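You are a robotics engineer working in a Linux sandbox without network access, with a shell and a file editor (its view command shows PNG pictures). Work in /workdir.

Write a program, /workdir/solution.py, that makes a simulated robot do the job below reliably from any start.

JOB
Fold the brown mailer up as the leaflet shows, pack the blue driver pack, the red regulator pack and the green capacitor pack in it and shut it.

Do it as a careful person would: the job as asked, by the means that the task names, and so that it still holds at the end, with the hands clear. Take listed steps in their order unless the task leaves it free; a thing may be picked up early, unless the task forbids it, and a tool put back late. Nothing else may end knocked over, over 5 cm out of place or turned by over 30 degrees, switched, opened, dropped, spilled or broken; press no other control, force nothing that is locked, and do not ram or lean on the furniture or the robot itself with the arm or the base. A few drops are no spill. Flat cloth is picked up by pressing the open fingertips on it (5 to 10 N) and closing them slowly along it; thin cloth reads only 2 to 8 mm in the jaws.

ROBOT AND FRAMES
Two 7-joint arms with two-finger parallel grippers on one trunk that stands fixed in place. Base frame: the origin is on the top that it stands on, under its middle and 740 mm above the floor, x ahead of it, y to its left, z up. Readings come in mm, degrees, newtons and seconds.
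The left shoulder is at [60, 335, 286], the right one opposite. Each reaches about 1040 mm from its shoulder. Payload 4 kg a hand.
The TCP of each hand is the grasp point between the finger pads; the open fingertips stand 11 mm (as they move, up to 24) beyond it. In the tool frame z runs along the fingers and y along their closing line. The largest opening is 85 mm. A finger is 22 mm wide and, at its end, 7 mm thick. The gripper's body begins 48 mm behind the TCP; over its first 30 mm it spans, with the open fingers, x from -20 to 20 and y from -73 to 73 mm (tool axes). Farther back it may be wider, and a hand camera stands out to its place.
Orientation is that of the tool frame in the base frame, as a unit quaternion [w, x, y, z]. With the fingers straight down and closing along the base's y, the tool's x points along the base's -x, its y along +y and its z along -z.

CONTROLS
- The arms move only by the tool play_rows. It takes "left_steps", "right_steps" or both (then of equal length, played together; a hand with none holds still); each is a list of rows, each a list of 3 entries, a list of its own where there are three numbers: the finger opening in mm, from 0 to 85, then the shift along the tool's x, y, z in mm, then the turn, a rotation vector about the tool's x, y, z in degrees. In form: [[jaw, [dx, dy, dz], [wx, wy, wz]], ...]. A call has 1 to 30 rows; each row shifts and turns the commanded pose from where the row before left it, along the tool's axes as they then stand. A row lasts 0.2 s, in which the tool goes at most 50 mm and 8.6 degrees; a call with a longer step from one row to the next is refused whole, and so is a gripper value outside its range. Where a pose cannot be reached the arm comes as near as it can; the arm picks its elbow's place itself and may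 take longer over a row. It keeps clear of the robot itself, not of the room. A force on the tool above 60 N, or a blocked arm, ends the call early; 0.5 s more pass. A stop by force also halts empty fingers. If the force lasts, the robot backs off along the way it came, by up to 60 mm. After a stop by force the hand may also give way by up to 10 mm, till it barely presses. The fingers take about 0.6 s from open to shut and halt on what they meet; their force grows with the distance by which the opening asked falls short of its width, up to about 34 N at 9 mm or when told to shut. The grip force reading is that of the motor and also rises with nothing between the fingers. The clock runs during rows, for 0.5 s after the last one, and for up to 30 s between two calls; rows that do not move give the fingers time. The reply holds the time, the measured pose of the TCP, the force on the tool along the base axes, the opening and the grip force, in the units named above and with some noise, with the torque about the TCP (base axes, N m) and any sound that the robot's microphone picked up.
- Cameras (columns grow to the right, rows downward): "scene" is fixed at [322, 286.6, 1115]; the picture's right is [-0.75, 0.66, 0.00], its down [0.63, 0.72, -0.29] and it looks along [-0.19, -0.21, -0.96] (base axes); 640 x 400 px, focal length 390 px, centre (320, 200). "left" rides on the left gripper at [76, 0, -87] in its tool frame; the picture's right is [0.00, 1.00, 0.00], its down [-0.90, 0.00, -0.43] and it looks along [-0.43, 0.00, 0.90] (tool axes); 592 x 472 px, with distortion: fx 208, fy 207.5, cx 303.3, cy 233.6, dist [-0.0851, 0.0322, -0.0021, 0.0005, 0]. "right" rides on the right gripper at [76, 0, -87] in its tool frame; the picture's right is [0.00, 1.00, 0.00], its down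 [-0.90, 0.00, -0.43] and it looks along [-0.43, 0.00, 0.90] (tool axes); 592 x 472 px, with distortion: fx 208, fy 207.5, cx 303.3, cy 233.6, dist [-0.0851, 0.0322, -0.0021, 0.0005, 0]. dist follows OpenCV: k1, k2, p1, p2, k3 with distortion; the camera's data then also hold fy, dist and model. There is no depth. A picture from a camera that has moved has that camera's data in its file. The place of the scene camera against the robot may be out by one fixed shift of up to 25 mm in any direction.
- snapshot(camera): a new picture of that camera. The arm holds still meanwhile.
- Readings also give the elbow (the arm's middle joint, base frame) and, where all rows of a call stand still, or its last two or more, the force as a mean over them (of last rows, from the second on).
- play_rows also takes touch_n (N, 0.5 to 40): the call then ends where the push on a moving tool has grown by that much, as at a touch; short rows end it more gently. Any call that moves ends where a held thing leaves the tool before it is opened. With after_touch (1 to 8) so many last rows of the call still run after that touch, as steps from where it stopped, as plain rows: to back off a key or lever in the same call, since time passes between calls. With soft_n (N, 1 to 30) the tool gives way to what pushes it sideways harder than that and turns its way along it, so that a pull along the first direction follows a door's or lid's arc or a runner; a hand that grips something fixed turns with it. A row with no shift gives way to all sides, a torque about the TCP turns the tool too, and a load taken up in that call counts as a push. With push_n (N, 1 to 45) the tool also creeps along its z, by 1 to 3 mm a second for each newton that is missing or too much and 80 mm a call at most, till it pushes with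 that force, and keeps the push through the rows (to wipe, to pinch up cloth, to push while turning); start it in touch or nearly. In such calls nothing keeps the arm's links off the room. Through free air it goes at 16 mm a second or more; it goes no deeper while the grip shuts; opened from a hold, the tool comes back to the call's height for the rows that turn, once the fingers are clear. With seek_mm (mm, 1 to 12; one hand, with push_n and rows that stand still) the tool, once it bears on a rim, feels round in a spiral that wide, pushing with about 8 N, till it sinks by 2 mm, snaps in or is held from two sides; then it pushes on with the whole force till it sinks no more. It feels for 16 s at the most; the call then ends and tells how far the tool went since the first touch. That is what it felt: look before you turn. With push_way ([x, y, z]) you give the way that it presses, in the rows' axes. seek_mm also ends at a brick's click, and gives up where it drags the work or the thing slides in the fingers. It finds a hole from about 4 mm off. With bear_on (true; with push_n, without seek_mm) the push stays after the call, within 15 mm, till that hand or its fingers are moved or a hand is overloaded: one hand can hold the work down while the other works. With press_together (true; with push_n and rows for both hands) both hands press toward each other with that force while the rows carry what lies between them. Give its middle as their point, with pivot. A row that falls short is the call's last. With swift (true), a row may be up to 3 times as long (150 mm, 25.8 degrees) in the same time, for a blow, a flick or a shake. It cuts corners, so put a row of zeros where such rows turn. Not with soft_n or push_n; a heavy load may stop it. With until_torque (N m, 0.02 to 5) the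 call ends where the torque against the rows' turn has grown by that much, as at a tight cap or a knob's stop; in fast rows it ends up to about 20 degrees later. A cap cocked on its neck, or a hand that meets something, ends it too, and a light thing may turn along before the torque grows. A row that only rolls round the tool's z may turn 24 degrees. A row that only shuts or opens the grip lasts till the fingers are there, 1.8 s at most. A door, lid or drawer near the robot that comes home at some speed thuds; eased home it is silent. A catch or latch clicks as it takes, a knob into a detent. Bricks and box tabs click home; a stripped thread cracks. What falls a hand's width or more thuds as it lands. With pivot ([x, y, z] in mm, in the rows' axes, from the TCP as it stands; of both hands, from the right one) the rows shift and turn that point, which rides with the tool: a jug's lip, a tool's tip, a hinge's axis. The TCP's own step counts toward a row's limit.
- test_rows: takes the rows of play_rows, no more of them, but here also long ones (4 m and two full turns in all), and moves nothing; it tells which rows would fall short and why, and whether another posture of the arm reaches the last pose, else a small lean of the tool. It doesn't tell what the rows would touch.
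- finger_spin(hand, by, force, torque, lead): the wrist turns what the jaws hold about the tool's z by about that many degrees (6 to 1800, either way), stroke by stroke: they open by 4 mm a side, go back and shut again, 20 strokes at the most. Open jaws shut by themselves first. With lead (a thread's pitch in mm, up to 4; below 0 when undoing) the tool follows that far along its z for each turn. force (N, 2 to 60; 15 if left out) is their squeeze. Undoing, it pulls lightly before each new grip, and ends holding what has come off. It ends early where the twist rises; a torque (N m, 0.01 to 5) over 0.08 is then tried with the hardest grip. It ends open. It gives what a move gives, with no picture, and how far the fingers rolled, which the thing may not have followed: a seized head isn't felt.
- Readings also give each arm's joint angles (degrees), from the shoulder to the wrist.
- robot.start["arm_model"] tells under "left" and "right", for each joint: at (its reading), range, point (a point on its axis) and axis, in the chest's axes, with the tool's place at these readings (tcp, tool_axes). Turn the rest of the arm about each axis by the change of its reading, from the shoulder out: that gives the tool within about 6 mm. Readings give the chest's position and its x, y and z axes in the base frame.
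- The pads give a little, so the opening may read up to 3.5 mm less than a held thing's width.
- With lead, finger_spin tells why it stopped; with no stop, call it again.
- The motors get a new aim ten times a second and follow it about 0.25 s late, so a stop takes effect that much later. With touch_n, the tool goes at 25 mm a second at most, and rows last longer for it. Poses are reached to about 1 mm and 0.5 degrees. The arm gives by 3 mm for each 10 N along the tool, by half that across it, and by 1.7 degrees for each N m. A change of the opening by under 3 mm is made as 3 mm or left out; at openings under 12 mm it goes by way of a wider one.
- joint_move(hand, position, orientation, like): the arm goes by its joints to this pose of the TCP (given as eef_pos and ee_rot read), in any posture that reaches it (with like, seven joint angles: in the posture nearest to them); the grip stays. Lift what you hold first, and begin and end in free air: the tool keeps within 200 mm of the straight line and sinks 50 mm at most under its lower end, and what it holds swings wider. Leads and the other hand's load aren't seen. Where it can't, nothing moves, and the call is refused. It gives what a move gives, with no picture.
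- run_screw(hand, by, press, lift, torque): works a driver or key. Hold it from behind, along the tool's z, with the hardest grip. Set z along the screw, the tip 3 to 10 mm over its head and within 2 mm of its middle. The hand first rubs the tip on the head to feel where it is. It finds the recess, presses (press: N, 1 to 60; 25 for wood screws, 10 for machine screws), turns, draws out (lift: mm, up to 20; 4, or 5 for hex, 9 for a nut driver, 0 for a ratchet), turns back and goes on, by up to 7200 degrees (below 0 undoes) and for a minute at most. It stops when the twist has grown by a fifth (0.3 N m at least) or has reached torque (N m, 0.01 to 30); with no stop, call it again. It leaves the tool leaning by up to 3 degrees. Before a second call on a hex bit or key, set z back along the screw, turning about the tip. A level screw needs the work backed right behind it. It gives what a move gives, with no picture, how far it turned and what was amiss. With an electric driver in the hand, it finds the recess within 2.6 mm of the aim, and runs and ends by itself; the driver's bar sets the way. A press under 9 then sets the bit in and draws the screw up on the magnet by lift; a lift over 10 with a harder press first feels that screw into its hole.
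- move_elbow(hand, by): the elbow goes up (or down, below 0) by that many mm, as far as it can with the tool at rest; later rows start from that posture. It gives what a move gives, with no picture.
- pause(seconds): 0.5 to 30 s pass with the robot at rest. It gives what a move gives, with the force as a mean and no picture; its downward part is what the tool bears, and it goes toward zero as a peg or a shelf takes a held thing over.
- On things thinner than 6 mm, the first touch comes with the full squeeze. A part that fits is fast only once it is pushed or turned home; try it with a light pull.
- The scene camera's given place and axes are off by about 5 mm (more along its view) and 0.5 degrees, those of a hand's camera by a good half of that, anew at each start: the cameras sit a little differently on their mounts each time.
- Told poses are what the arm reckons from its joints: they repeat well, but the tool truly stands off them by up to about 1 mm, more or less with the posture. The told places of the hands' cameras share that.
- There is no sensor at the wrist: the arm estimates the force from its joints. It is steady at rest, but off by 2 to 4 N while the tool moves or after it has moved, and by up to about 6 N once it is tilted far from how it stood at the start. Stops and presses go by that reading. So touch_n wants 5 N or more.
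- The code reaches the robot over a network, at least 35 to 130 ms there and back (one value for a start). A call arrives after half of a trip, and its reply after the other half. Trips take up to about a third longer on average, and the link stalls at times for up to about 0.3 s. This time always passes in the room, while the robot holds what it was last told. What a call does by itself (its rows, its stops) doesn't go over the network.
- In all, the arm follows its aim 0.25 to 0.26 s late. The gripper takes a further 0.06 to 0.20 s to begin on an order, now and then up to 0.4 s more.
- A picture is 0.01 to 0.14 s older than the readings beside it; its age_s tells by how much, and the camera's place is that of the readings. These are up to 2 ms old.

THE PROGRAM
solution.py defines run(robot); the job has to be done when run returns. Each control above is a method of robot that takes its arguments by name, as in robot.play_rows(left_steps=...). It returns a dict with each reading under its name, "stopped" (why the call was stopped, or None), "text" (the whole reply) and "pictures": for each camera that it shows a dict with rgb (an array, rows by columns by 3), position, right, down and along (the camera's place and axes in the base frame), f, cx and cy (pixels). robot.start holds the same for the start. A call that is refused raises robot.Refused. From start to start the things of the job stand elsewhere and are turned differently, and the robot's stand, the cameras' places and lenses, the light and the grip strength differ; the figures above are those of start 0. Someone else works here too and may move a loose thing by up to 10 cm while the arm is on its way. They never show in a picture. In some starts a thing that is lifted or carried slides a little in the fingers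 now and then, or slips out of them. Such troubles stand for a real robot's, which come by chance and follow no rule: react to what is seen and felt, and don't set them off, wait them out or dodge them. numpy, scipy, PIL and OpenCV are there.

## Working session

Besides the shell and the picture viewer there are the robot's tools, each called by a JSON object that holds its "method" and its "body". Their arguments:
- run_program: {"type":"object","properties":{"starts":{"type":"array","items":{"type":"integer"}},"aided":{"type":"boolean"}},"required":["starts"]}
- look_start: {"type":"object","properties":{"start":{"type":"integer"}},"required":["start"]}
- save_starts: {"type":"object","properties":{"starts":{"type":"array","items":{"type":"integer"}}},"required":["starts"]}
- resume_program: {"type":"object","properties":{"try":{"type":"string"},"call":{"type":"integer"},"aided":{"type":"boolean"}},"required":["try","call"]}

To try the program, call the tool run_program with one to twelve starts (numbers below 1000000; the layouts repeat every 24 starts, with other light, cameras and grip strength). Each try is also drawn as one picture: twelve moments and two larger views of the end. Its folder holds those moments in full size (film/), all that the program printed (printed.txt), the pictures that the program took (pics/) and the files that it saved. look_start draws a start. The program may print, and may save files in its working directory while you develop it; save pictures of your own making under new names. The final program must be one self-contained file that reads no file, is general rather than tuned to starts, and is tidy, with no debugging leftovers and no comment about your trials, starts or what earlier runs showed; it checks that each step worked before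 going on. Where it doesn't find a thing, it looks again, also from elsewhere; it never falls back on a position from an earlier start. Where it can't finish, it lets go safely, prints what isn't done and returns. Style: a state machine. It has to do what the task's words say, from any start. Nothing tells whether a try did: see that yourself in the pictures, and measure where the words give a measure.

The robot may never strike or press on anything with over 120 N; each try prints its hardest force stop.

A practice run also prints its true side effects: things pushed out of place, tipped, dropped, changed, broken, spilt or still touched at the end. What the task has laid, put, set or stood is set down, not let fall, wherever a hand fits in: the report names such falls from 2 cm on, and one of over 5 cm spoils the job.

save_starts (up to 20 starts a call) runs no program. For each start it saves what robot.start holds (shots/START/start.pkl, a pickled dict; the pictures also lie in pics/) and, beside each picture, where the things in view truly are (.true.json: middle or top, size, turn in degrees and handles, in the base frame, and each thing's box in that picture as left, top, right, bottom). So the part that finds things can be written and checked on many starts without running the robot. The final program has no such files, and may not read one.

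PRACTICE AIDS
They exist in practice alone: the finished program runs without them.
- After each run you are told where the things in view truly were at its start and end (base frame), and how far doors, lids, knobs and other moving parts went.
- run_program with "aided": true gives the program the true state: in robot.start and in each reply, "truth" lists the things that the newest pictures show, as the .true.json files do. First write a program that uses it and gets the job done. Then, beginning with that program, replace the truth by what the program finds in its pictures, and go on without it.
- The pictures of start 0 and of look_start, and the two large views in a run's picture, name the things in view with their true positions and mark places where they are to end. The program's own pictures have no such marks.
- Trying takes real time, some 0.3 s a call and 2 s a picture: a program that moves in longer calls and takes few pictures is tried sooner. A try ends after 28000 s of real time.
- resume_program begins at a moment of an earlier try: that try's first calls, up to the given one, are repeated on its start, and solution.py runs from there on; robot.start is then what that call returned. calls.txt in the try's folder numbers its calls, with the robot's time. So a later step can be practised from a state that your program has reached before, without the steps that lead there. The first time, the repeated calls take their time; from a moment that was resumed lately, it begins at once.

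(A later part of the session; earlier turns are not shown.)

View /workdir/tmp/m2.png

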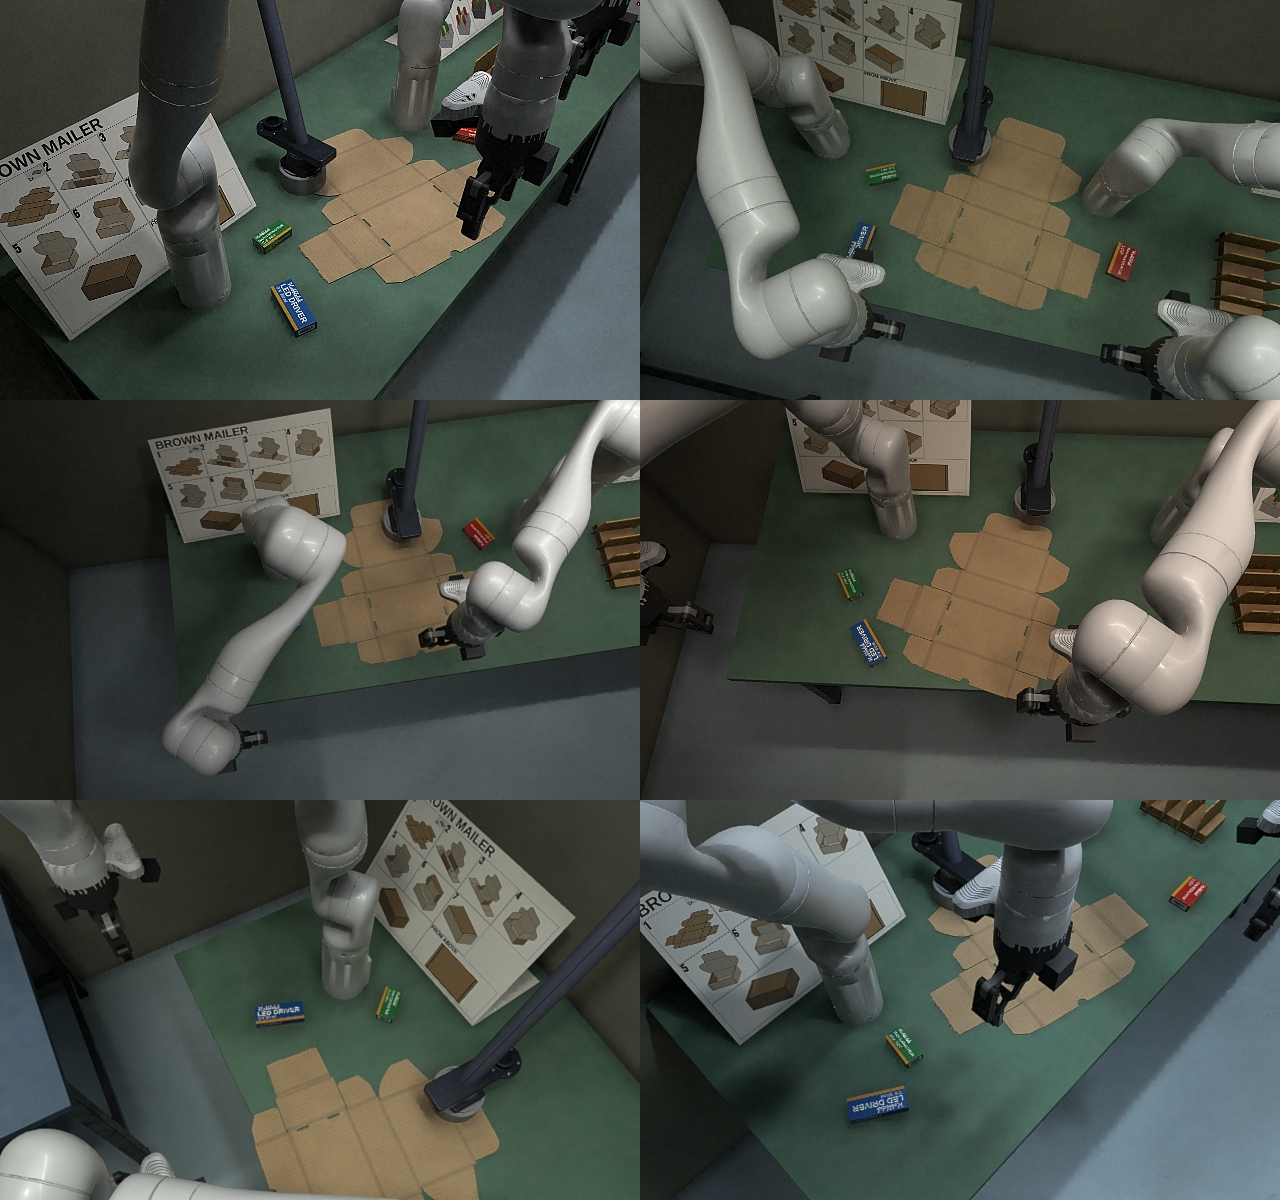

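View /workdir/tmp/m3.png

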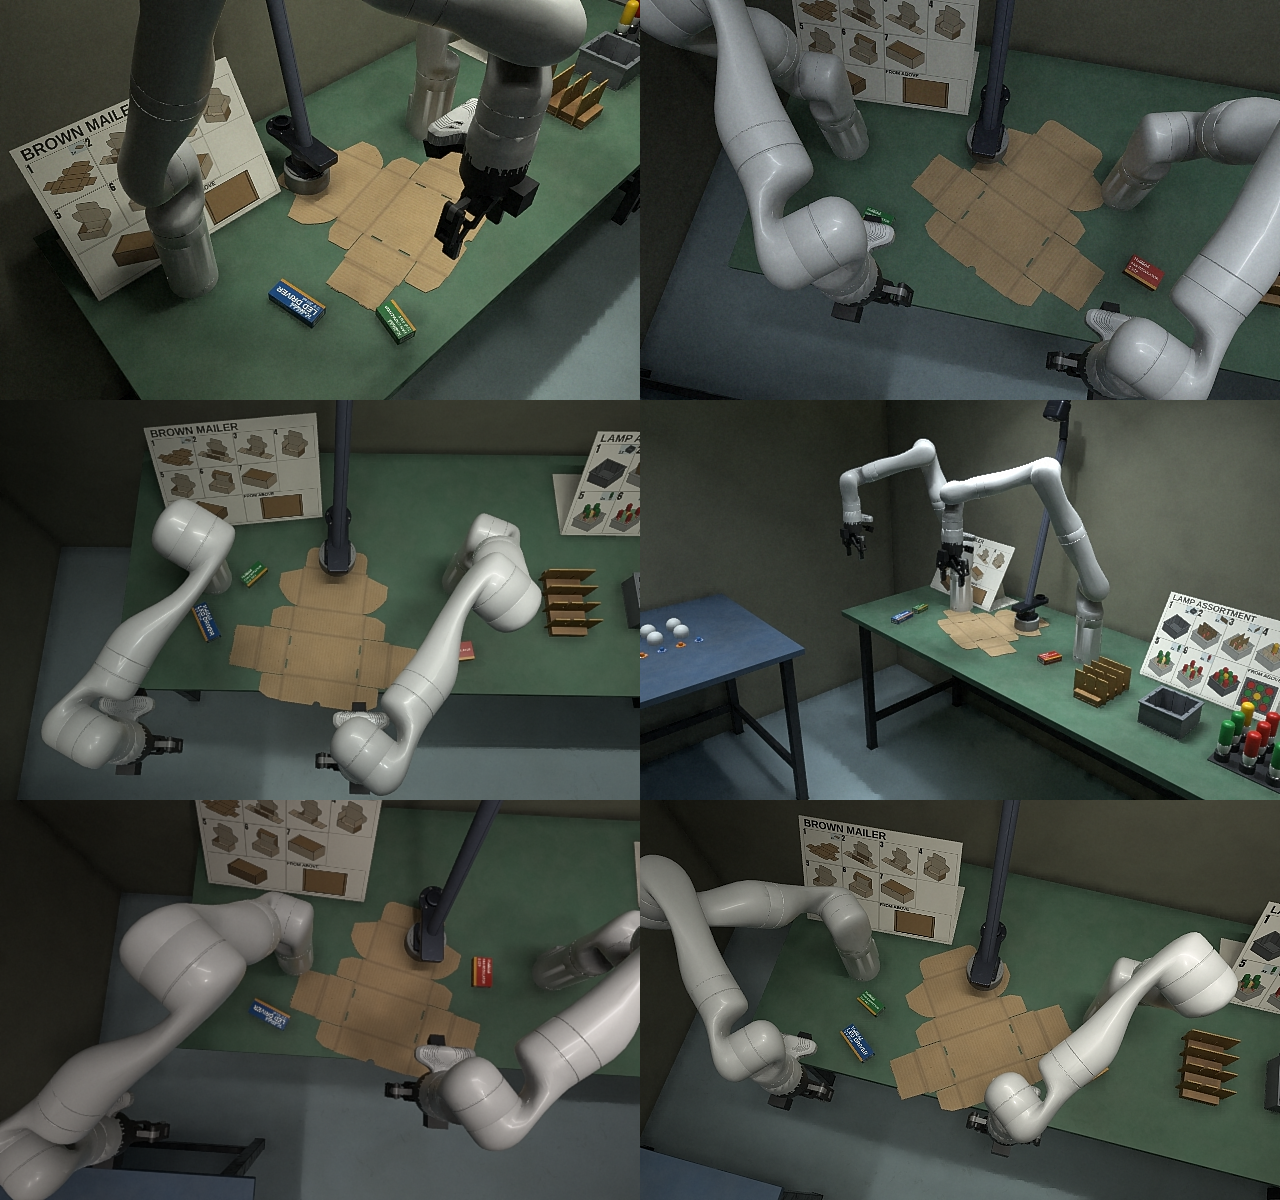

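```bash
cd /workdir; python3 -c "
import pickle, cv2, numpy as np
im=pickle.load(open('shots/4/start.pkl','rb'))['pictures']['scene']['rgb']
src=np.float32([[-5,125],[205,58],[262,188],[92,310]])
dst=np.float32([[0,0],[1260,0],[1260,890],[0,890]])
H=cv2.getPerspectiveTransform(src,dst)
w=cv2.warpPerspective(im,H,(1260,890),flags=cv2.INTER_CUBIC)
cv2.imwrite('tmp/leaf.png',np.clip(w[:,:,::-1]*1.6,0,255).astype('uint8'))
"; cat shots/1/pics/000_scene.true.json | python3 -c "
import json,sys
for t in json.load(sys.stdin)['things']: print(t)"
```

```text
{'name': 'brown mailer', 'centre': [133.0, -49.0, 2.0], 'size': [196.0, 118.0, 3.0], 'yaw': -87.0, 'tilt': 0, 'foot_top_z': [0.0, 3.0], 'box': [298, 207, 388, 276]}
{'name': 'blue driver pack', 'centre': [270.0, 323.0, 11.0], 'size': [100.0, 40.0, 22.0], 'yaw': -20.0, 'tilt': 0, 'foot_top_z': [0.0, 22.0], 'box': [201, 122, 240, 163]}
{'name': 'brown mailer inside', 'top': [137.0, -49.0, 3.0], 'size': [152.0, 91.0], 'yaw': -87.0}
{'name': 'red regulator pack', 'centre': [333.0, -305.0, 11.0], 'size': [75.0, 46.0, 22.0], 'yaw': -164.0, 'tilt': 0, 'foot_top_z': [0.0, 22.0], 'box': [457, 181, 479, 214]}
{'name': 'green capacitor pack', 'centre': [239.0, 219.0, 11.0], 'size': [70.0, 36.0, 22.0], 'yaw': -104.0, 'tilt': 0, 'foot_top_z': [0.0, 22.0], 'box': [239, 152, 271, 180]}
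{'name': 'leaflet', 'centre': [475.0, 315.0, 133.0], 'size': [420.0, 193.0, 265.0], 'yaw': -79.0, 'tilt': 0, 'foot_top_z': [0.0, 265.0], 'box': [145, 0, 339, 118]}
{'name': 'brown mailer right lid wing', 'centre': [322.0, -152.0, 2.0], 'handles': [[335.0, -176.0, 2.0]], 'moves': 'turns', 'axis': [-1.0, -0.05, 0.0], 'pivot': [319.0, -127.0, 2.0], 'now': 0.0, 'shut_open': [90.0, 0.0], 'box': [391, 162, 422, 202]}
{'name': 'brown mailer tuck flap', 'centre': [404.0, -36.0, 2.0], 'handles': [[426.0, -35.0, 2.0]], 'moves': 'turns', 'axis': [0.05, -1.0, 0.0], 'pivot': [374.0, -37.0, 2.0], 'now': -0.0, 'shut_open': [90.0, 0.0], 'box': [337, 122, 404, 159]}
{'name': 'brown mailer left lid wing', 'centre': [311.0, 72.0, 2.0], 'handles': [[322.0, 97.0, 2.0]], 'moves': 'turns', 'axis': [1.0, 0.05, 0.0], 'pivot': [311.0, 47.0, 2.0], 'now': 0.0, 'shut_open': [90.0, 0.0], 'box': [307, 143, 335, 182]}
{'name': 'brown mailer lid', 'centre': [317.0, -40.0, 2.0], 'moves': 'turns', 'axis': [0.05, -1.0, 0.0], 'pivot': [259.0, -43.0, 2.0], 'now': -0.0, 'shut_open': [90.0, 0.0], 'box': [323, 141, 402, 202]}
{'name': 'brown mailer right back ear', 'centre': [230.0, -166.0, 2.0], 'handles': [[227.0, -186.0, 2.0]], 'moves': 'turns', 'axis': [-1.0, -0.05, 0.0], 'pivot': [231.0, -139.0, 2.0], 'now': 0.0, 'shut_open': [90.0, 0.0], 'box': [388, 204, 414, 233]}
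{'name': 'brown mailer back wall', 'centre': [226.0, -44.0, 2.0], 'moves': 'turns', 'axis': [0.05, -1.0, 0.0], 'pivot': [192.0, -46.0, 2.0], 'now': -0.0, 'shut_open': [90.0, 0.0], 'box': [313, 182, 394, 228]}
{'name': 'brown mailer left back ear', 'centre': [218.0, 77.0, 2.0], 'handles': [[214.0, 97.0, 2.0]], 'moves': 'turns', 'axis': [1.0, 0.05, 0.0], 'pivot': [222.0, 50.0, 2.0], 'now': 0.0, 'shut_open': [90.0, 0.0], 'box': [292, 180, 320, 206]}
{'name': 'brown mailer right outer wall', 'centre': [140.0, -181.0, 2.0], 'moves': 'turns', 'axis': [-1.0, -0.05, 0.0], 'pivot': [138.0, -147.0, 2.0], 'now': -0.0, 'shut_open': [90.0, 0.0], 'box': [376, 229, 416, 285]}
{'name': 'brown mailer right wall top', 'centre': [141.0, -218.0, 2.0], 'moves': 'turns', 'axis': [-1.0, -0.05, 0.0], 'pivot': [141.0, -214.0, 2.0], 'now': 0.0, 'shut_open': [90.0, 0.0], 'box': [404, 238, 418, 284]}
{'name': 'brown mailer right inner wall', 'centre': [143.0, -254.0, 2.0], 'handles': [[144.0, -279.0, 2.0]], 'moves': 'turns', 'axis': [-1.0, -0.05, 0.0], 'pivot': [142.0, -221.0, 2.0], 'now': 0.0, 'shut_open': [90.0, 0.0], 'box': [407, 239, 444, 290]}
```

View /workdir/tmp/leaf.png

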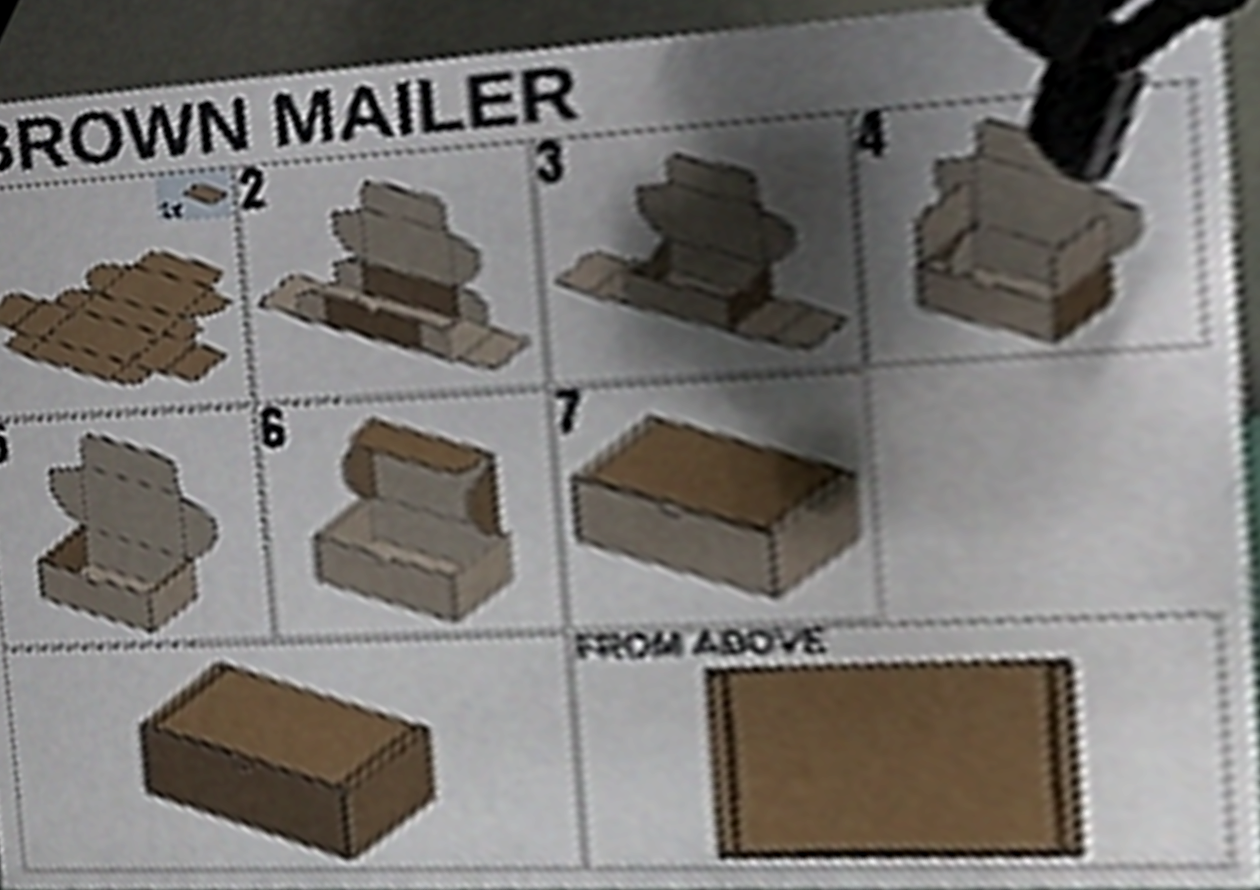

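```bash
cd /workdir; mkdir -p dev; cat > dev/lib0.py <<'EOF'
import numpy as np, cv2, pickle, time
from scipy.spatial.transform import Rotation as Rot

def quat2R(q): return Rot.from_quat([q[1],q[2],q[3],q[0]]).as_matrix()
def R2quat(R):
    q=Rot.from_matrix(R).as_quat(); return [float(q[3]),float(q[0]),float(q[1]),float(q[2])]
def Rz(d): return Rot.from_euler('z',d,degrees=True).as_matrix()
def Ry(d): return Rot.from_euler('y',d,degrees=True).as_matrix()
def Rx(d): return Rot.from_euler('x',d,degrees=True).as_matrix()
def V(*a): return np.array(a,float)
def unit(v): v=np.asarray(v,float); return v/np.linalg.norm(v)
def frame(z,x):
    z=unit(z); x=np.asarray(x,float); x=unit(x-z*(x@z)); return np.column_stack([x,np.cross(z,x),z])
DOWN=np.diag([-1.,1,-1])

class Bot:
    def __init__(s,robot):
        s.r=robot; s.last=robot.start; s.cmd={}; s.jaw={}; s.truth={}
        for h in('left','right'):
            s.cmd[h]=s.pose(h); s.jaw[h]=min(85,max(0,s.last[h+'_grip_width']))
        s.note(robot.start)
    def note(s,rep):
        s.last=rep
        for t in rep.get('truth',[]) or []:
            if isinstance(t,dict): s.truth[t['name']]=t
        return rep
    def pose(s,h): return np.array(s.last[h+'_eef_pos'],float),quat2R(s.last[h+'_ee_rot'])
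    def rows(s,h,way,n=None,step=40,turn=7.5):
        p,R=s.cmd[h]; out=[]; jaw=s.jaw[h]
        for w in way:
            p1=p if w[0] is None else np.asarray(w[0],float); R1=R if w[1] is None else w[1]
            if len(w)>2 and w[2] is not None: jaw=w[2]
            rv=Rot.from_matrix(R.T@R1).as_rotvec()
            k=max(1,int(np.ceil(np.linalg.norm(p1-p)/step)),int(np.ceil(np.degrees(np.linalg.norm(rv))/turn)))
            if len(w)>3: k=max(k,w[3])
            for i in range(k):
                Ri=R@Rot.from_rotvec(rv*i/k).as_matrix()
                out.append([float(jaw),(Ri.T@(p1-p)/k).tolist(),np.degrees(rv/k).tolist()])
            p,R=p1,R1
        return out,(p,R),jaw
    def go(s,left=None,right=None,step=40,turn=7.5,**kw):
        rows={}; ends={}
        for h,w in(('left',left),('right',right)):
            if w is not None:
                rows[h],ends[h],s.jaw[h]=s.rows(h,w,step=step,turn=turn)
        n=max(len(r) for r in rows.values())
        for h in rows: rows[h]+=[[s.jaw[h],[0,0,0],[0,0,0]]]*(n-len(rows[h]))
        for i in range(0,n,30):
            rep=s.note(s.r.play_rows(**{h+'_steps':rows[h][i:i+30] for h in rows},**kw))
            if rep['stopped']: break
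        for h in rows:
            s.cmd[h]=s.pose(h) if rep['stopped'] else ends[h]
            e=np.linalg.norm(s.pose(h)[0]-ends[h][0])
            if e>4 and not rep['stopped']: print('  off',h,round(e,1),rep['text'][-300:])
        if rep['stopped']: print('  stopped:',rep['stopped'])
        return rep
    def one(s,h,way,**kw): return s.go(**{h:way},**kw)
    def snap(s,c): return s.note(s.r.snapshot(camera=c))['pictures'][c]
    def mailer(s):
        t=s.truth['brown mailer']; return V(t['centre'][0],t['centre'][1],0),Rz(t['yaw'])
    def angles(s):
        return {k[13:]:v['now'] for k,v in s.truth.items() if 'now' in v and k.startswith('brown mailer')}
EOF
cat > solution.py <<'EOF'
import sys; sys.path.insert(0,'/workdir/dev')
from lib0 import *
def run(robot):
    b=Bot(robot)
    print([k for k in dir(robot) if not k.startswith('_')])
    o,M=b.mailer()
    print(o)
    pics=[]
    # camera looking straight down
    Rt=DOWN@Ry(25.5)
    def cam(h,c,R): return (np.asarray(c,float)-R@V(76,0,-87),R)
    t=time.time()
    rep=b.go(left=[(V(400,400,300),DOWN)])
    print(rep['text']); print({k:type(v) for k,v in rep.items()}, time.time()-t)
    for m in [(0,0,260),(0,180,260),(-150,0,200),(-100,150,200),(0,-80,200)]:
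        rep=b.go(right=[cam('right',o+M@V(*m),Rt)])
        print(rep['text'], time.time()-t)
        pics.append(b.snap('right'))
        print(time.time()-t)
    pics.append(b.snap('scene'))
    pickle.dump((pics,b.truth),open('e1.pkl','wb'))
EOF
```

```text
(no output)
```

{"method": "run_program", "body": {"starts": [15], "aided": true}}

```text
start 15: the program ran to its end; ended at 18 s after 12 calls; force stops 0; side effects: none; picture: runs/004_start15/film.png
truly, at the start (base frame, mm): brown mailer middle [326.0, -115.0, 2.0], turned 73.0 degrees; blue driver pack middle [369.0, -366.0, 11.0], turned -146.0 degrees; brown mailer inside top [322.0, -114.0, 3.0], turned 73.0 degrees; red regulator pack middle [290.0, 200.0, 11.0], turned 14.0 degrees; green capacitor pack middle [230.0, -424.0, 11.0], turned 29.0 degrees; brown mailer right front ear middle [448.0, -25.0, 2.0], turned to -0.0 degrees (shut 90.0, open 0.0); brown mailer right wall top middle [375.0, 47.0, 2.0], turned to 0.0 degrees (shut 90.0, open 0.0); brown mailer right inner wall middle [385.0, 82.0, 2.0], turned to 0.0 degrees (shut 90.0, open 0.0); brown mailer right outer wall middle [364.0, 12.0, 2.0], turned to -0.0 degrees (shut 90.0, open 0.0); brown mailer front wall middle [414.0, -141.0, 2.0], turned to 0.0 degrees (shut 90.0, open 0.0); brown mailer right back ear middle [274.0, 28.0, 2.0], turned to 0.0 degrees (shut 90.0, open 0.0); brown mailer left front ear middle [378.0, -257.0, 2.0], turned to -0.0 degrees (shut 90.0, open 0.0); brown mailer back wall middle [237.0, -88.0, 2.0], turned to -0.0 degrees (shut 90.0, open 0.0)
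truly, at the end (base frame, mm): brown mailer middle [326.0, -115.0, 2.0], turned 73.0 degrees; blue driver pack middle [369.0, -366.0, 11.0], turned -146.0 degrees; brown mailer inside top [322.0, -114.0, 3.0], turned 73.0 degrees; red regulator pack middle [290.0, 200.0, 11.0], turned 14.0 degrees; green capacitor pack middle [230.0, -424.0, 11.0], turned 29.0 degrees; brown mailer front wall middle [414.0, -141.0, 2.0], turned to 0.0 degrees (shut 90.0, open 0.0); brown mailer right front ear middle [448.0, -25.0, 2.0], turned to -0.0 degrees (shut 90.0, open 0.0); brown mailer left front ear middle [378.0, -257.0, 2.0], turned to -0.0 degrees (shut 90.0, open 0.0); brown mailer right outer wall middle [364.0, 12.0, 2.0], turned to -0.0 degrees (shut 90.0, open 0.0); brown mailer left outer wall middle [288.0, -241.0, 2.0], turned to -0.0 degrees (shut 90.0, open 0.0); brown mailer right wall top middle [375.0, 47.0, 2.0], turned to 0.0 degrees (shut 90.0, open 0.0); brown mailer back wall middle [237.0, -88.0, 2.0], turned to -0.0 degrees (shut 90.0, open 0.0); brown mailer left wall top middle [277.0, -276.0, 2.0], turned to 0.0 degrees (shut 90.0, open 0.0); brown mailer right inner wall middle [385.0, 82.0, 2.0], turned to 0.0 degrees (shut 90.0, open 0.0); brown mailer right back ear middle [274.0, 28.0, 2.0], turned to 0.0 degrees (shut 90.0, open 0.0); brown mailer left back ear middle [203.0, -205.0, 2.0], turned to 0.0 degrees (shut 90.0, open 0.0)
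truly, parts that move: brown mailer right front ear turns from 90 (shut) to 0 (open) degrees: -0 at the start, -0 to -0 on the way, -0 at the end; brown mailer right wall top turns from 90 (shut) to 0 (open) degrees: 0 at the start, 0 to 0 on the way, 0 at the end; brown mailer right inner wall turns from 90 (shut) to 0 (open) degrees: 0 at the start, 0 to 0 on the way, 0 at the end; brown mailer right outer wall turns from 90 (shut) to 0 (open) degrees: -0 at the start, -0 to -0 on the way, -0 at the end; brown mailer front wall turns from 90 (shut) to 0 (open) degrees: 0 at the start, 0 to 0 on the way, 0 at the end; brown mailer right back ear turns from 90 (shut) to 0 (open) degrees: 0 at the start, 0 to 0 on the way, 0 at the end; brown mailer left front ear turns from 90 (shut) to 0 (open) degrees: -0 at the start, -0 to -0 on the way, -0 at the end; brown mailer back wall turns from 90 (shut) to 0 (open) degrees: -0 at the start, -0 to -0 on the way, -0 at the end
0]
chest position: [0.1, -0.2, 285.6]
chest axes: [[1.0, 0.0, 0.0], [0.0, 1.0, 0.0], [0.0, 0.0, 1.0]] 12.58894681930542
13.89606785774231
t: 12.7
left_eef_pos: [399.2, 400.1, 300.8]
left_ee_rot: [0.0, 0.0, 1.0, 0.0]
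left_wrist_force: [-0.1, 0.3, -1.2]
left_moment: [0.11, -0.12, -0.11]
left_grip_width: 85.0
left_grasp_force: 0.1
left_joint angles: [-64.9, 15.6, -66.2, 99.6, 14.8, 74.5, 175.4]
left_elbow: [96.8, 431.0, 693.0]
right_eef_pos: [313.4, -257.6, 89.1]
right_ee_rot: [-0.221, 0.0, 0.975, 0.0]
right_wrist_force: [-1.2, 2.0, -2.4]
right_moment: [-0.29, -0.03, 0.17]
right_grip_width: 85.0
right_grasp_force: 0.1
right_joint angles: [53.8, 52.3, 69.5, 117.2, -41.4, 76.8, -139.7]
right_elbow: [266.0, -64.1, 539.2]
right joints allow a turn about the tool's z of: [60.0, -360.0]
chest position: [0.1, -0.2, 285.6]
chest axes: [[1.0, 0.0, 0.0], [0.0, 1.0, 0.0], [0.0, 0.0, 1.0]] 16.930105209350586
18.527352333068848
t: 14.8
left_eef_pos: [399.2, 400.0, 300.9]
left_ee_rot: [0.0, 0.0, 1.0, 0.0]
left_wrist_force: [0.0, 0.3, -1.1]
left_moment: [0.13, -0.11, -0.11]
left_grip_width: 85.0
left_grasp_force: 0.1
left_joint angles: [-64.8, 15.6, -66.2, 99.6, 14.8, 74.5, 175.4]
left_elbow: [96.8, 431.0, 693.0]
right_eef_pos: [184.7, -166.8, 88.9]
right_ee_rot: [-0.222, 0.0, 0.975, 0.0]
right_wrist_force: [-2.3, -0.2, -0.5]
right_moment: [0.0, -0.33, 0.05]
right_grip_width: 85.0
right_grasp_force: 0.0
right_joint angles: [80.3, 46.9, 72.9, 133.2, -47.7, 73.0, -150.8]
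right_elbow: [122.1, -25.1, 569.1]
right joints allow a turn about the tool's z of: [50.0, -360.0]
chest position: [0.1, -0.2, 285.6]
chest axes: [[1.0, 0.0, 0.0], [0.0, 1.0, 0.0], [0.0, 0.0, 1.0]] 20.835264921188354
22.1245756149292
t: 17.6
left_eef_pos: [399.3, 400.1, 300.8]
left_ee_rot: [0.0, 0.0, 1.0, 0.0]
left_wrist_force: [0.1, 0.3, -1.2]
left_moment: [0.13, -0.1, -0.11]
left_grip_width: 85.0
left_grasp_force: 0.1
left_joint angles: [-64.8, 15.6, -66.2, 99.6, 14.8, 74.5, 175.4]
left_elbow: [96.8, 431.0, 693.0]
right_eef_pos: [433.4, -138.1, 89.0]
right_ee_rot: [-0.221, 0.001, 0.975, -0.001]
right_wrist_force: [-3.1, -1.1, 0.3]
right_moment: [0.08, -0.37, -0.01]
right_grip_width: 85.0
right_grasp_force: 0.1
right_joint angles: [53.0, 61.4, 64.5, 86.2, -48.8, 93.8, -160.7]
right_elbow: [290.9, -37.9, 482.1]
right joints allow a turn about the tool's z of: [20.0, -360.0]
chest position: [0.1, -0.2, 285.6]
chest axes: [[1.0, 0.0, 0.0], [0.0, 1.0, 0.0], [0.0, 0.0, 1.0]] 25.102991580963135
26.357423782348633
```

```bash
cd /workdir; ls runs/004_start15 runs/004_start15/*/; head -20 runs/004_start15/printed.txt | cut -c1-600; cat runs/004_start15/calls.txt | cut -c1-200 | head -5; cat > dev/vis0.py <<'EOF'
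import numpy as np, cv2
def project(p,P):
    P=np.asarray(P,float); d=P-p['position']
    z=d@p['along']; x=d@p['right']/z; y=d@p['down']/z
    if 'dist' in p:
        k1,k2,p1,p2,k3=p['dist']; r2=x*x+y*y; f=1+k1*r2+k2*r2**2+k3*r2**3
        x,y=x*f+2*p1*x*y+p2*(r2+2*x*x), y*f+p1*(r2+2*y*y)+2*p2*x*y
    u=p['cx']+p['f']*x; v=p['cy']+p.get('fy',p['f'])*y
    bad=z<5
    return np.stack([np.where(bad,-1e3,u),np.where(bad,-1e3,v)],-1)
def ortho(p,o,M,x0,x1,y0,y1,s=2,z=3):
    xs=np.arange(x0,x1,1/s); ys=np.arange(y1,y0,-1/s)
    X,Y=np.meshgrid(xs,ys); P=o+np.stack([X,Y,0*X+z],-1)@M.T
    uv=project(p,P).astype(np.float32)
    return cv2.remap(p['rgb'],uv[...,0],uv[...,1],cv2.INTER_CUBIC)
EOF
python3 -c "
import sys; sys.path.insert(0,'dev')
from vis0 import *; from lib0 import *
import glob
f=glob.glob('runs/004_start15/**/e1.pkl',recursive=True)+glob.glob('e1.pkl'); print(f)
pics,truth=pickle.load(open(f[0],'rb'))
t=truth['brown mailer']; o,M=V(*t['centre'][:2],0),Rz(t['yaw'])
im=ortho(pics[0],o,M,-260,260,-140,320,2.2).copy()
s=2.2
for x in range(-250,260,50):
    cv2.line(im,(int((x+260)*s),0),(int((x+260)*s),12),(255,255,0),1); cv2.putText(im,str(x),(int((x+260)*s)-10,25),0,0.4,(255,255,0))
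for y in range(-100,320,50):
    cv2.line(im,(0,int((320-y)*s)),(12,int((320-y)*s)),(255,255,0),1); cv2.putText(im,str(y),(14,int((320-y)*s)+4),0,0.4,(255,255,0))
cv2.imwrite('tmp/a.png',im[:,:,::-1])
cv2.imwrite('tmp/b.png',np.vstack([np.hstack([pics[1]['rgb'],pics[2]['rgb']]),np.hstack([pics[3]['rgb'],pics[4]['rgb']])])[:,:,::-1])
"
```

```text
runs/004_start15:
calls.txt
e1.pkl
film
film.png
pics
printed.txt
solution.py

runs/004_start15/film/:
00_0s.png
01_0s.png
02_8s.png
03_8s.png
04_8s.png
05_13s.png
06_13s.png
07_18s.png
08_18s.png
09_18s.png
10_18s.png
11_18s.png

runs/004_start15/pics/:
000_left.json
000_left.png
000_right.json
000_right.png
000_scene.json
000_scene.png
004_right.json
004_right.png
006_right.json
006_right.png
009_right.json
009_right.png
011_right.json
011_right.png
013_right.json
013_right.png
014_scene.json
014_scene.png
['Refused', 'start']
[ 326. -115.    0.]
t: 3.5
left_eef_pos: [399.1, 400.1, 300.6]
left_ee_rot: [0.001, 0.0, 1.0, -0.001]
left_wrist_force: [0.1, 0.4, -1.9]
left_moment: [0.12, -0.1, -0.08]
left_grip_width: 85.0
left_grasp_force: 0.0
left_joint angles: [-65.2, 15.6, -66.5, 99.7, 14.7, 74.3, 175.5]
left_elbow: [96.8, 431.0, 693.0]
right_eef_pos: [439.1, -610.9, 296.3]
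right_ee_rot: [-0.001, 0.0, 1.0, 0.0]
right_wrist_force: [-0.3, 0.5, -0.3]
right_moment: [-0.05, -0.09, 0.06]
right_grip_width: 85.0
right_grasp_force: 0.1
right_joint angles: [-19.4, 24.0, 26.7, 80.0, -10.7, 78.6, -133.8]
right_elbow: [222.0, -393.1, 669.0]
left joints allow a turn about the tool's z of: [50.0, -360.0]
1 3.5 s play_rows
2 7.6 s play_rows
3 7.6 s snapshot
4 9.9 s play_rows
5 10.0 s snapshot
['runs/004_start15/e1.pkl']
```

View /workdir/tmp/a.png

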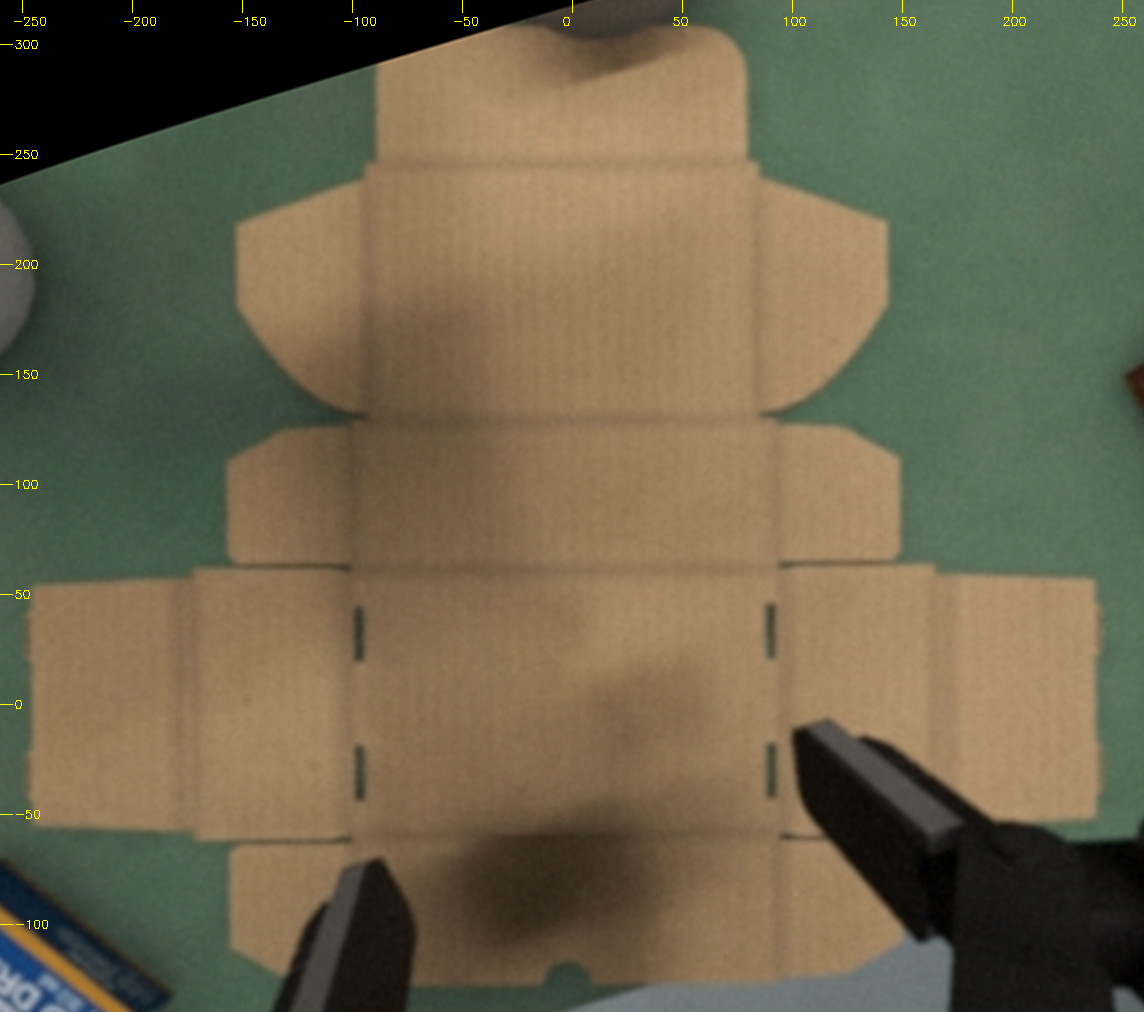

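View /workdir/tmp/b.png

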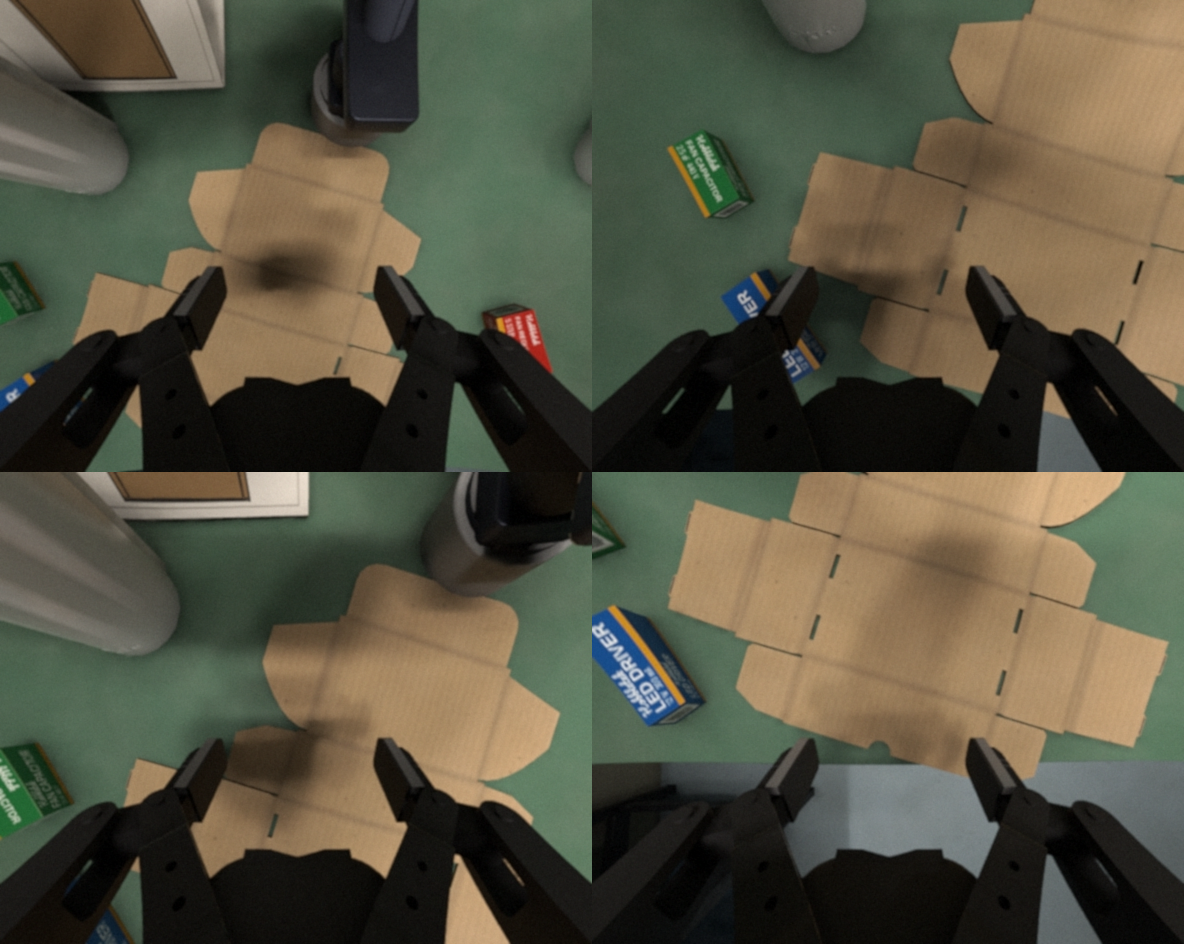

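```bash
cd /workdir; cat >> dev/lib0.py <<'EOF'

LOG=None
def log(*a):
    global LOG
    if LOG is None: LOG=open('log.txt','w')
    print(*a,file=LOG); LOG.flush()
np.set_printoptions(precision=1,suppress=True,linewidth=200)
SHORT={'front wall':'F','back wall':'B','left front ear':'lfe','right front ear':'rfe','left back ear':'lbe','right back ear':'rbe','left outer wall':'lo','right outer wall':'ro','left wall top':'lt','right wall top':'rt','left inner wall':'li','right inner wall':'ri','lid':'L','tuck flap':'T','left lid wing':'lw','right lid wing':'rw'}
def status(b,tag,o=None,M=None):
    now={t['name']:t for t in b.last.get('truth',[])}
    ang=' '.join('%s=%d'%(v,now['brown mailer '+k]['now']) for k,v in SHORT.items() if 'brown mailer '+k in now and abs(now['brown mailer '+k]['now'])>0.6)
    m=now.get('brown mailer')
    M=np.eye(3) if M is None else M; o=V(0,0,0) if o is None else o
    hs=' '.join('%s%s F%s g%.0f'%(h[0].upper(),M.T@(b.pose(h)[0]-o),M.T@np.array(b.last[h+'_wrist_force']),b.last[h+'_grip_width']) for h in('left','right'))
    snd=[l for l in b.last['text'].split('\n') if 'sound' in l or 'heard' in l]
    log('%5.1f %-10s'%(b.last['t'],tag),hs,'|',(m['centre'],m['yaw'],m['tilt']) if m else None,ang,b.last['stopped'] or '',*snd)
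EOF
cat > solution.py <<'EOF'
import sys; sys.path.insert(0,'/workdir/dev')
from lib0 import *
def run(robot):
    b=Bot(robot)
    o,M=b.mailer()
    W=lambda *p:o+M@V(*p)
    def tip(p,R,jaw=0): return (W(*p)-M@R@V(0,0,24),M@R,jaw)
    st=lambda t:status(b,t,o,M)
    RL=frame(V(-0.5,0,-0.866),V(0,1,0))
    RR=frame(V(0,0,-1),V(0,1,0))
    b.go(left=[tip((150,0,200),RL)],right=[tip((-70,-150,150),RR)]); st('a')
    log(b.last.keys(), b.last['pictures'].keys())
    b.go(left=[tip((70,10,20),RL)]); st('a')
    b.go(left=[tip((70,10,-5),RL)],touch_n=10); st('touch')
    b.go(right=[tip((-70,-145,15),RR)]); st('a')
    b.go(right=[tip((-70,-145,-8),RR)],touch_n=5); st('touch')
    log(b.last['text'])
    b.go(right=[tip((-70,-145,0.7),RR)]); st('a')
    for y in(-139,-137,-135,-133):
        b.go(right=[tip((-70,y,0.7),RR)]); st('y%d'%y)
    for a in(5,10,20,30):
        r=63; c,s=np.cos(np.radians(a)),np.sin(np.radians(a))
        b.go(right=[tip((-70,-59-11-r*c,0.7+r*s),RR)]); st('a%d'%a)
    b.snap('scene'); st('snap')
    b.snap('right'); st('snap')
    b.snap('left'); st('snap')
EOF
```

```text
(no output)
```

{"method": "run_program", "body": {"starts": [15], "aided": true}}

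```text
start 15: the program crashed; ended at 16 s after 15 calls; force stops 0; side effects: spares box is still touched; picture: runs/005_start15/film.png
truly, at the start (base frame, mm): brown mailer middle [326.0, -115.0, 2.0], turned 73.0 degrees; blue driver pack middle [369.0, -366.0, 11.0], turned -146.0 degrees; brown mailer inside top [322.0, -114.0, 3.0], turned 73.0 degrees; red regulator pack middle [290.0, 200.0, 11.0], turned 14.0 degrees; green capacitor pack middle [230.0, -424.0, 11.0], turned 29.0 degrees; brown mailer right front ear middle [448.0, -25.0, 2.0], turned to -0.0 degrees (shut 90.0, open 0.0); brown mailer right wall top middle [375.0, 47.0, 2.0], turned to 0.0 degrees (shut 90.0, open 0.0); brown mailer right inner wall middle [385.0, 82.0, 2.0], turned to 0.0 degrees (shut 90.0, open 0.0); brown mailer right outer wall middle [364.0, 12.0, 2.0], turned to -0.0 degrees (shut 90.0, open 0.0); brown mailer front wall middle [414.0, -141.0, 2.0], turned to 0.0 degrees (shut 90.0, open 0.0); brown mailer right back ear middle [274.0, 28.0, 2.0], turned to 0.0 degrees (shut 90.0, open 0.0); brown mailer left front ear middle [378.0, -257.0, 2.0], turned to -0.0 degrees (shut 90.0, open 0.0); brown mailer back wall middle [237.0, -88.0, 2.0], turned to -0.0 degrees (shut 90.0, open 0.0)
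truly, at the end (base frame, mm): brown mailer middle [323.0, -114.0, 2.0], turned 72.0 degrees; blue driver pack middle [369.0, -366.0, 11.0], turned -146.0 degrees; brown mailer inside top [319.0, -113.0, 3.0], turned 72.0 degrees; red regulator pack middle [290.0, 200.0, 11.0], turned 14.0 degrees; green capacitor pack middle [230.0, -424.0, 11.0], turned 29.0 degrees; brown mailer right outer wall middle [363.0, 12.0, 2.0], turned to 0.0 degrees (shut 90.0, open 0.0); brown mailer left front ear middle [373.0, -257.0, 2.0], turned to 0.0 degrees (shut 90.0, open 0.0); brown mailer right wall top middle [374.0, 47.0, 2.0], turned to -0.0 degrees (shut 90.0, open 0.0); brown mailer front wall middle [410.0, -142.0, 2.0], turned to 0.0 degrees (shut 90.0, open 0.0); brown mailer right back ear middle [272.0, 29.0, 2.0], turned to 0.0 degrees (shut 90.0, open 0.0); brown mailer right front ear middle [446.0, -26.0, 2.0], turned to 0.0 degrees (shut 90.0, open 0.0); brown mailer back wall middle [234.0, -86.0, 2.0], turned to -0.0 degrees (shut 90.0, open 0.0); brown mailer right inner wall middle [385.0, 82.0, 2.0], turned to -0.0 degrees (shut 90.0, open 0.0); brown mailer left outer wall middle [283.0, -240.0, 2.0], turned to -0.0 degrees (shut 90.0, open 0.0); brown mailer left wall top middle [271.0, -275.0, 2.0], turned to 0.0 degrees (shut 90.0, open 0.0); brown mailer right lid wing middle [181.0, 49.0, 2.0], turned to 0.0 degrees (shut 90.0, open 0.0)
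truly, parts that move: brown mailer right front ear turns from 90 (shut) to 0 (open) degrees: -0 at the start, -0 to -0 on the way, 0 at the end; brown mailer right wall top turns from 90 (shut) to 0 (open) degrees: 0 at the start, 0 to 0 on the way, -0 at the end; brown mailer right inner wall turns from 90 (shut) to 0 (open) degrees: 0 at the start, 0 to 0 on the way, -0 at the end; brown mailer right outer wall turns from 90 (shut) to 0 (open) degrees: -0 at the start, -0 to -0 on the way, 0 at the end; brown mailer front wall turns from 90 (shut) to 0 (open) degrees: 0 at the start, 0 to 0 on the way, 0 at the end; brown mailer right back ear turns from 90 (shut) to 0 (open) degrees: 0 at the start, 0 to 0 on the way, 0 at the end; brown mailer left front ear turns from 90 (shut) to 0 (open) degrees: -0 at the start, -0 to -0 on the way, 0 at the end; brown mailer back wall turns from 90 (shut) to 0 (open) degrees: -0 at the start, -0 to -0 on the way, -0 at the end
  stopped: stopped in row 1 (left hand): the force on the tool changed by as much as was asked; the commanded pose now lies on the row's line, as far along as the tool got
  stopped: stopped in row 1 (right hand): the force on the tool changed by as much as was asked; the commanded pose now lies on the row's line, as far along as the tool got
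Traceback (most recent call last):
  File "solution.py", line 24, in run
    b.snap('scene'); st('snap')
                     ~~^^^^^^^^
  File "solution.py", line 8, in <lambda>
    st=lambda t:status(b,t,o,M)
                ~~~~~~^^^^^^^^^
  File "/workdir/dev/lib0.py", line 76, in status
    hs=' '.join('%s%s F%s g%.0f'%(h[0].upper(),M.T@(b.pose(h)[0]-o),M.T@np.array(b.last[h+'_wrist_force']),b.last[h+'_grip_width']) for h in('left','right'))
  File "/workdir/dev/lib0.py", line 76, in <genexpr>
    hs=' '.join('%s%s F%s g%.0f'%(h[0].upper(),M.T@(b.pose(h)[0]-o),M.T@np.array(b.last[h+'_wrist_force']),b.last[h+'_grip_width']) for h in('left','right'))
                                                    ~~~~~~^^^
  File "/workdir/dev/lib0.py", line 27, in pose
    def pose(s,h): return np.array(s.last[h+'_eef_pos'],float),quat2R(s.last[h+'_ee_rot'])
                                   ~~~~~~^^^^^^^^^^^^^^
KeyError: 'left_eef_pos'
```

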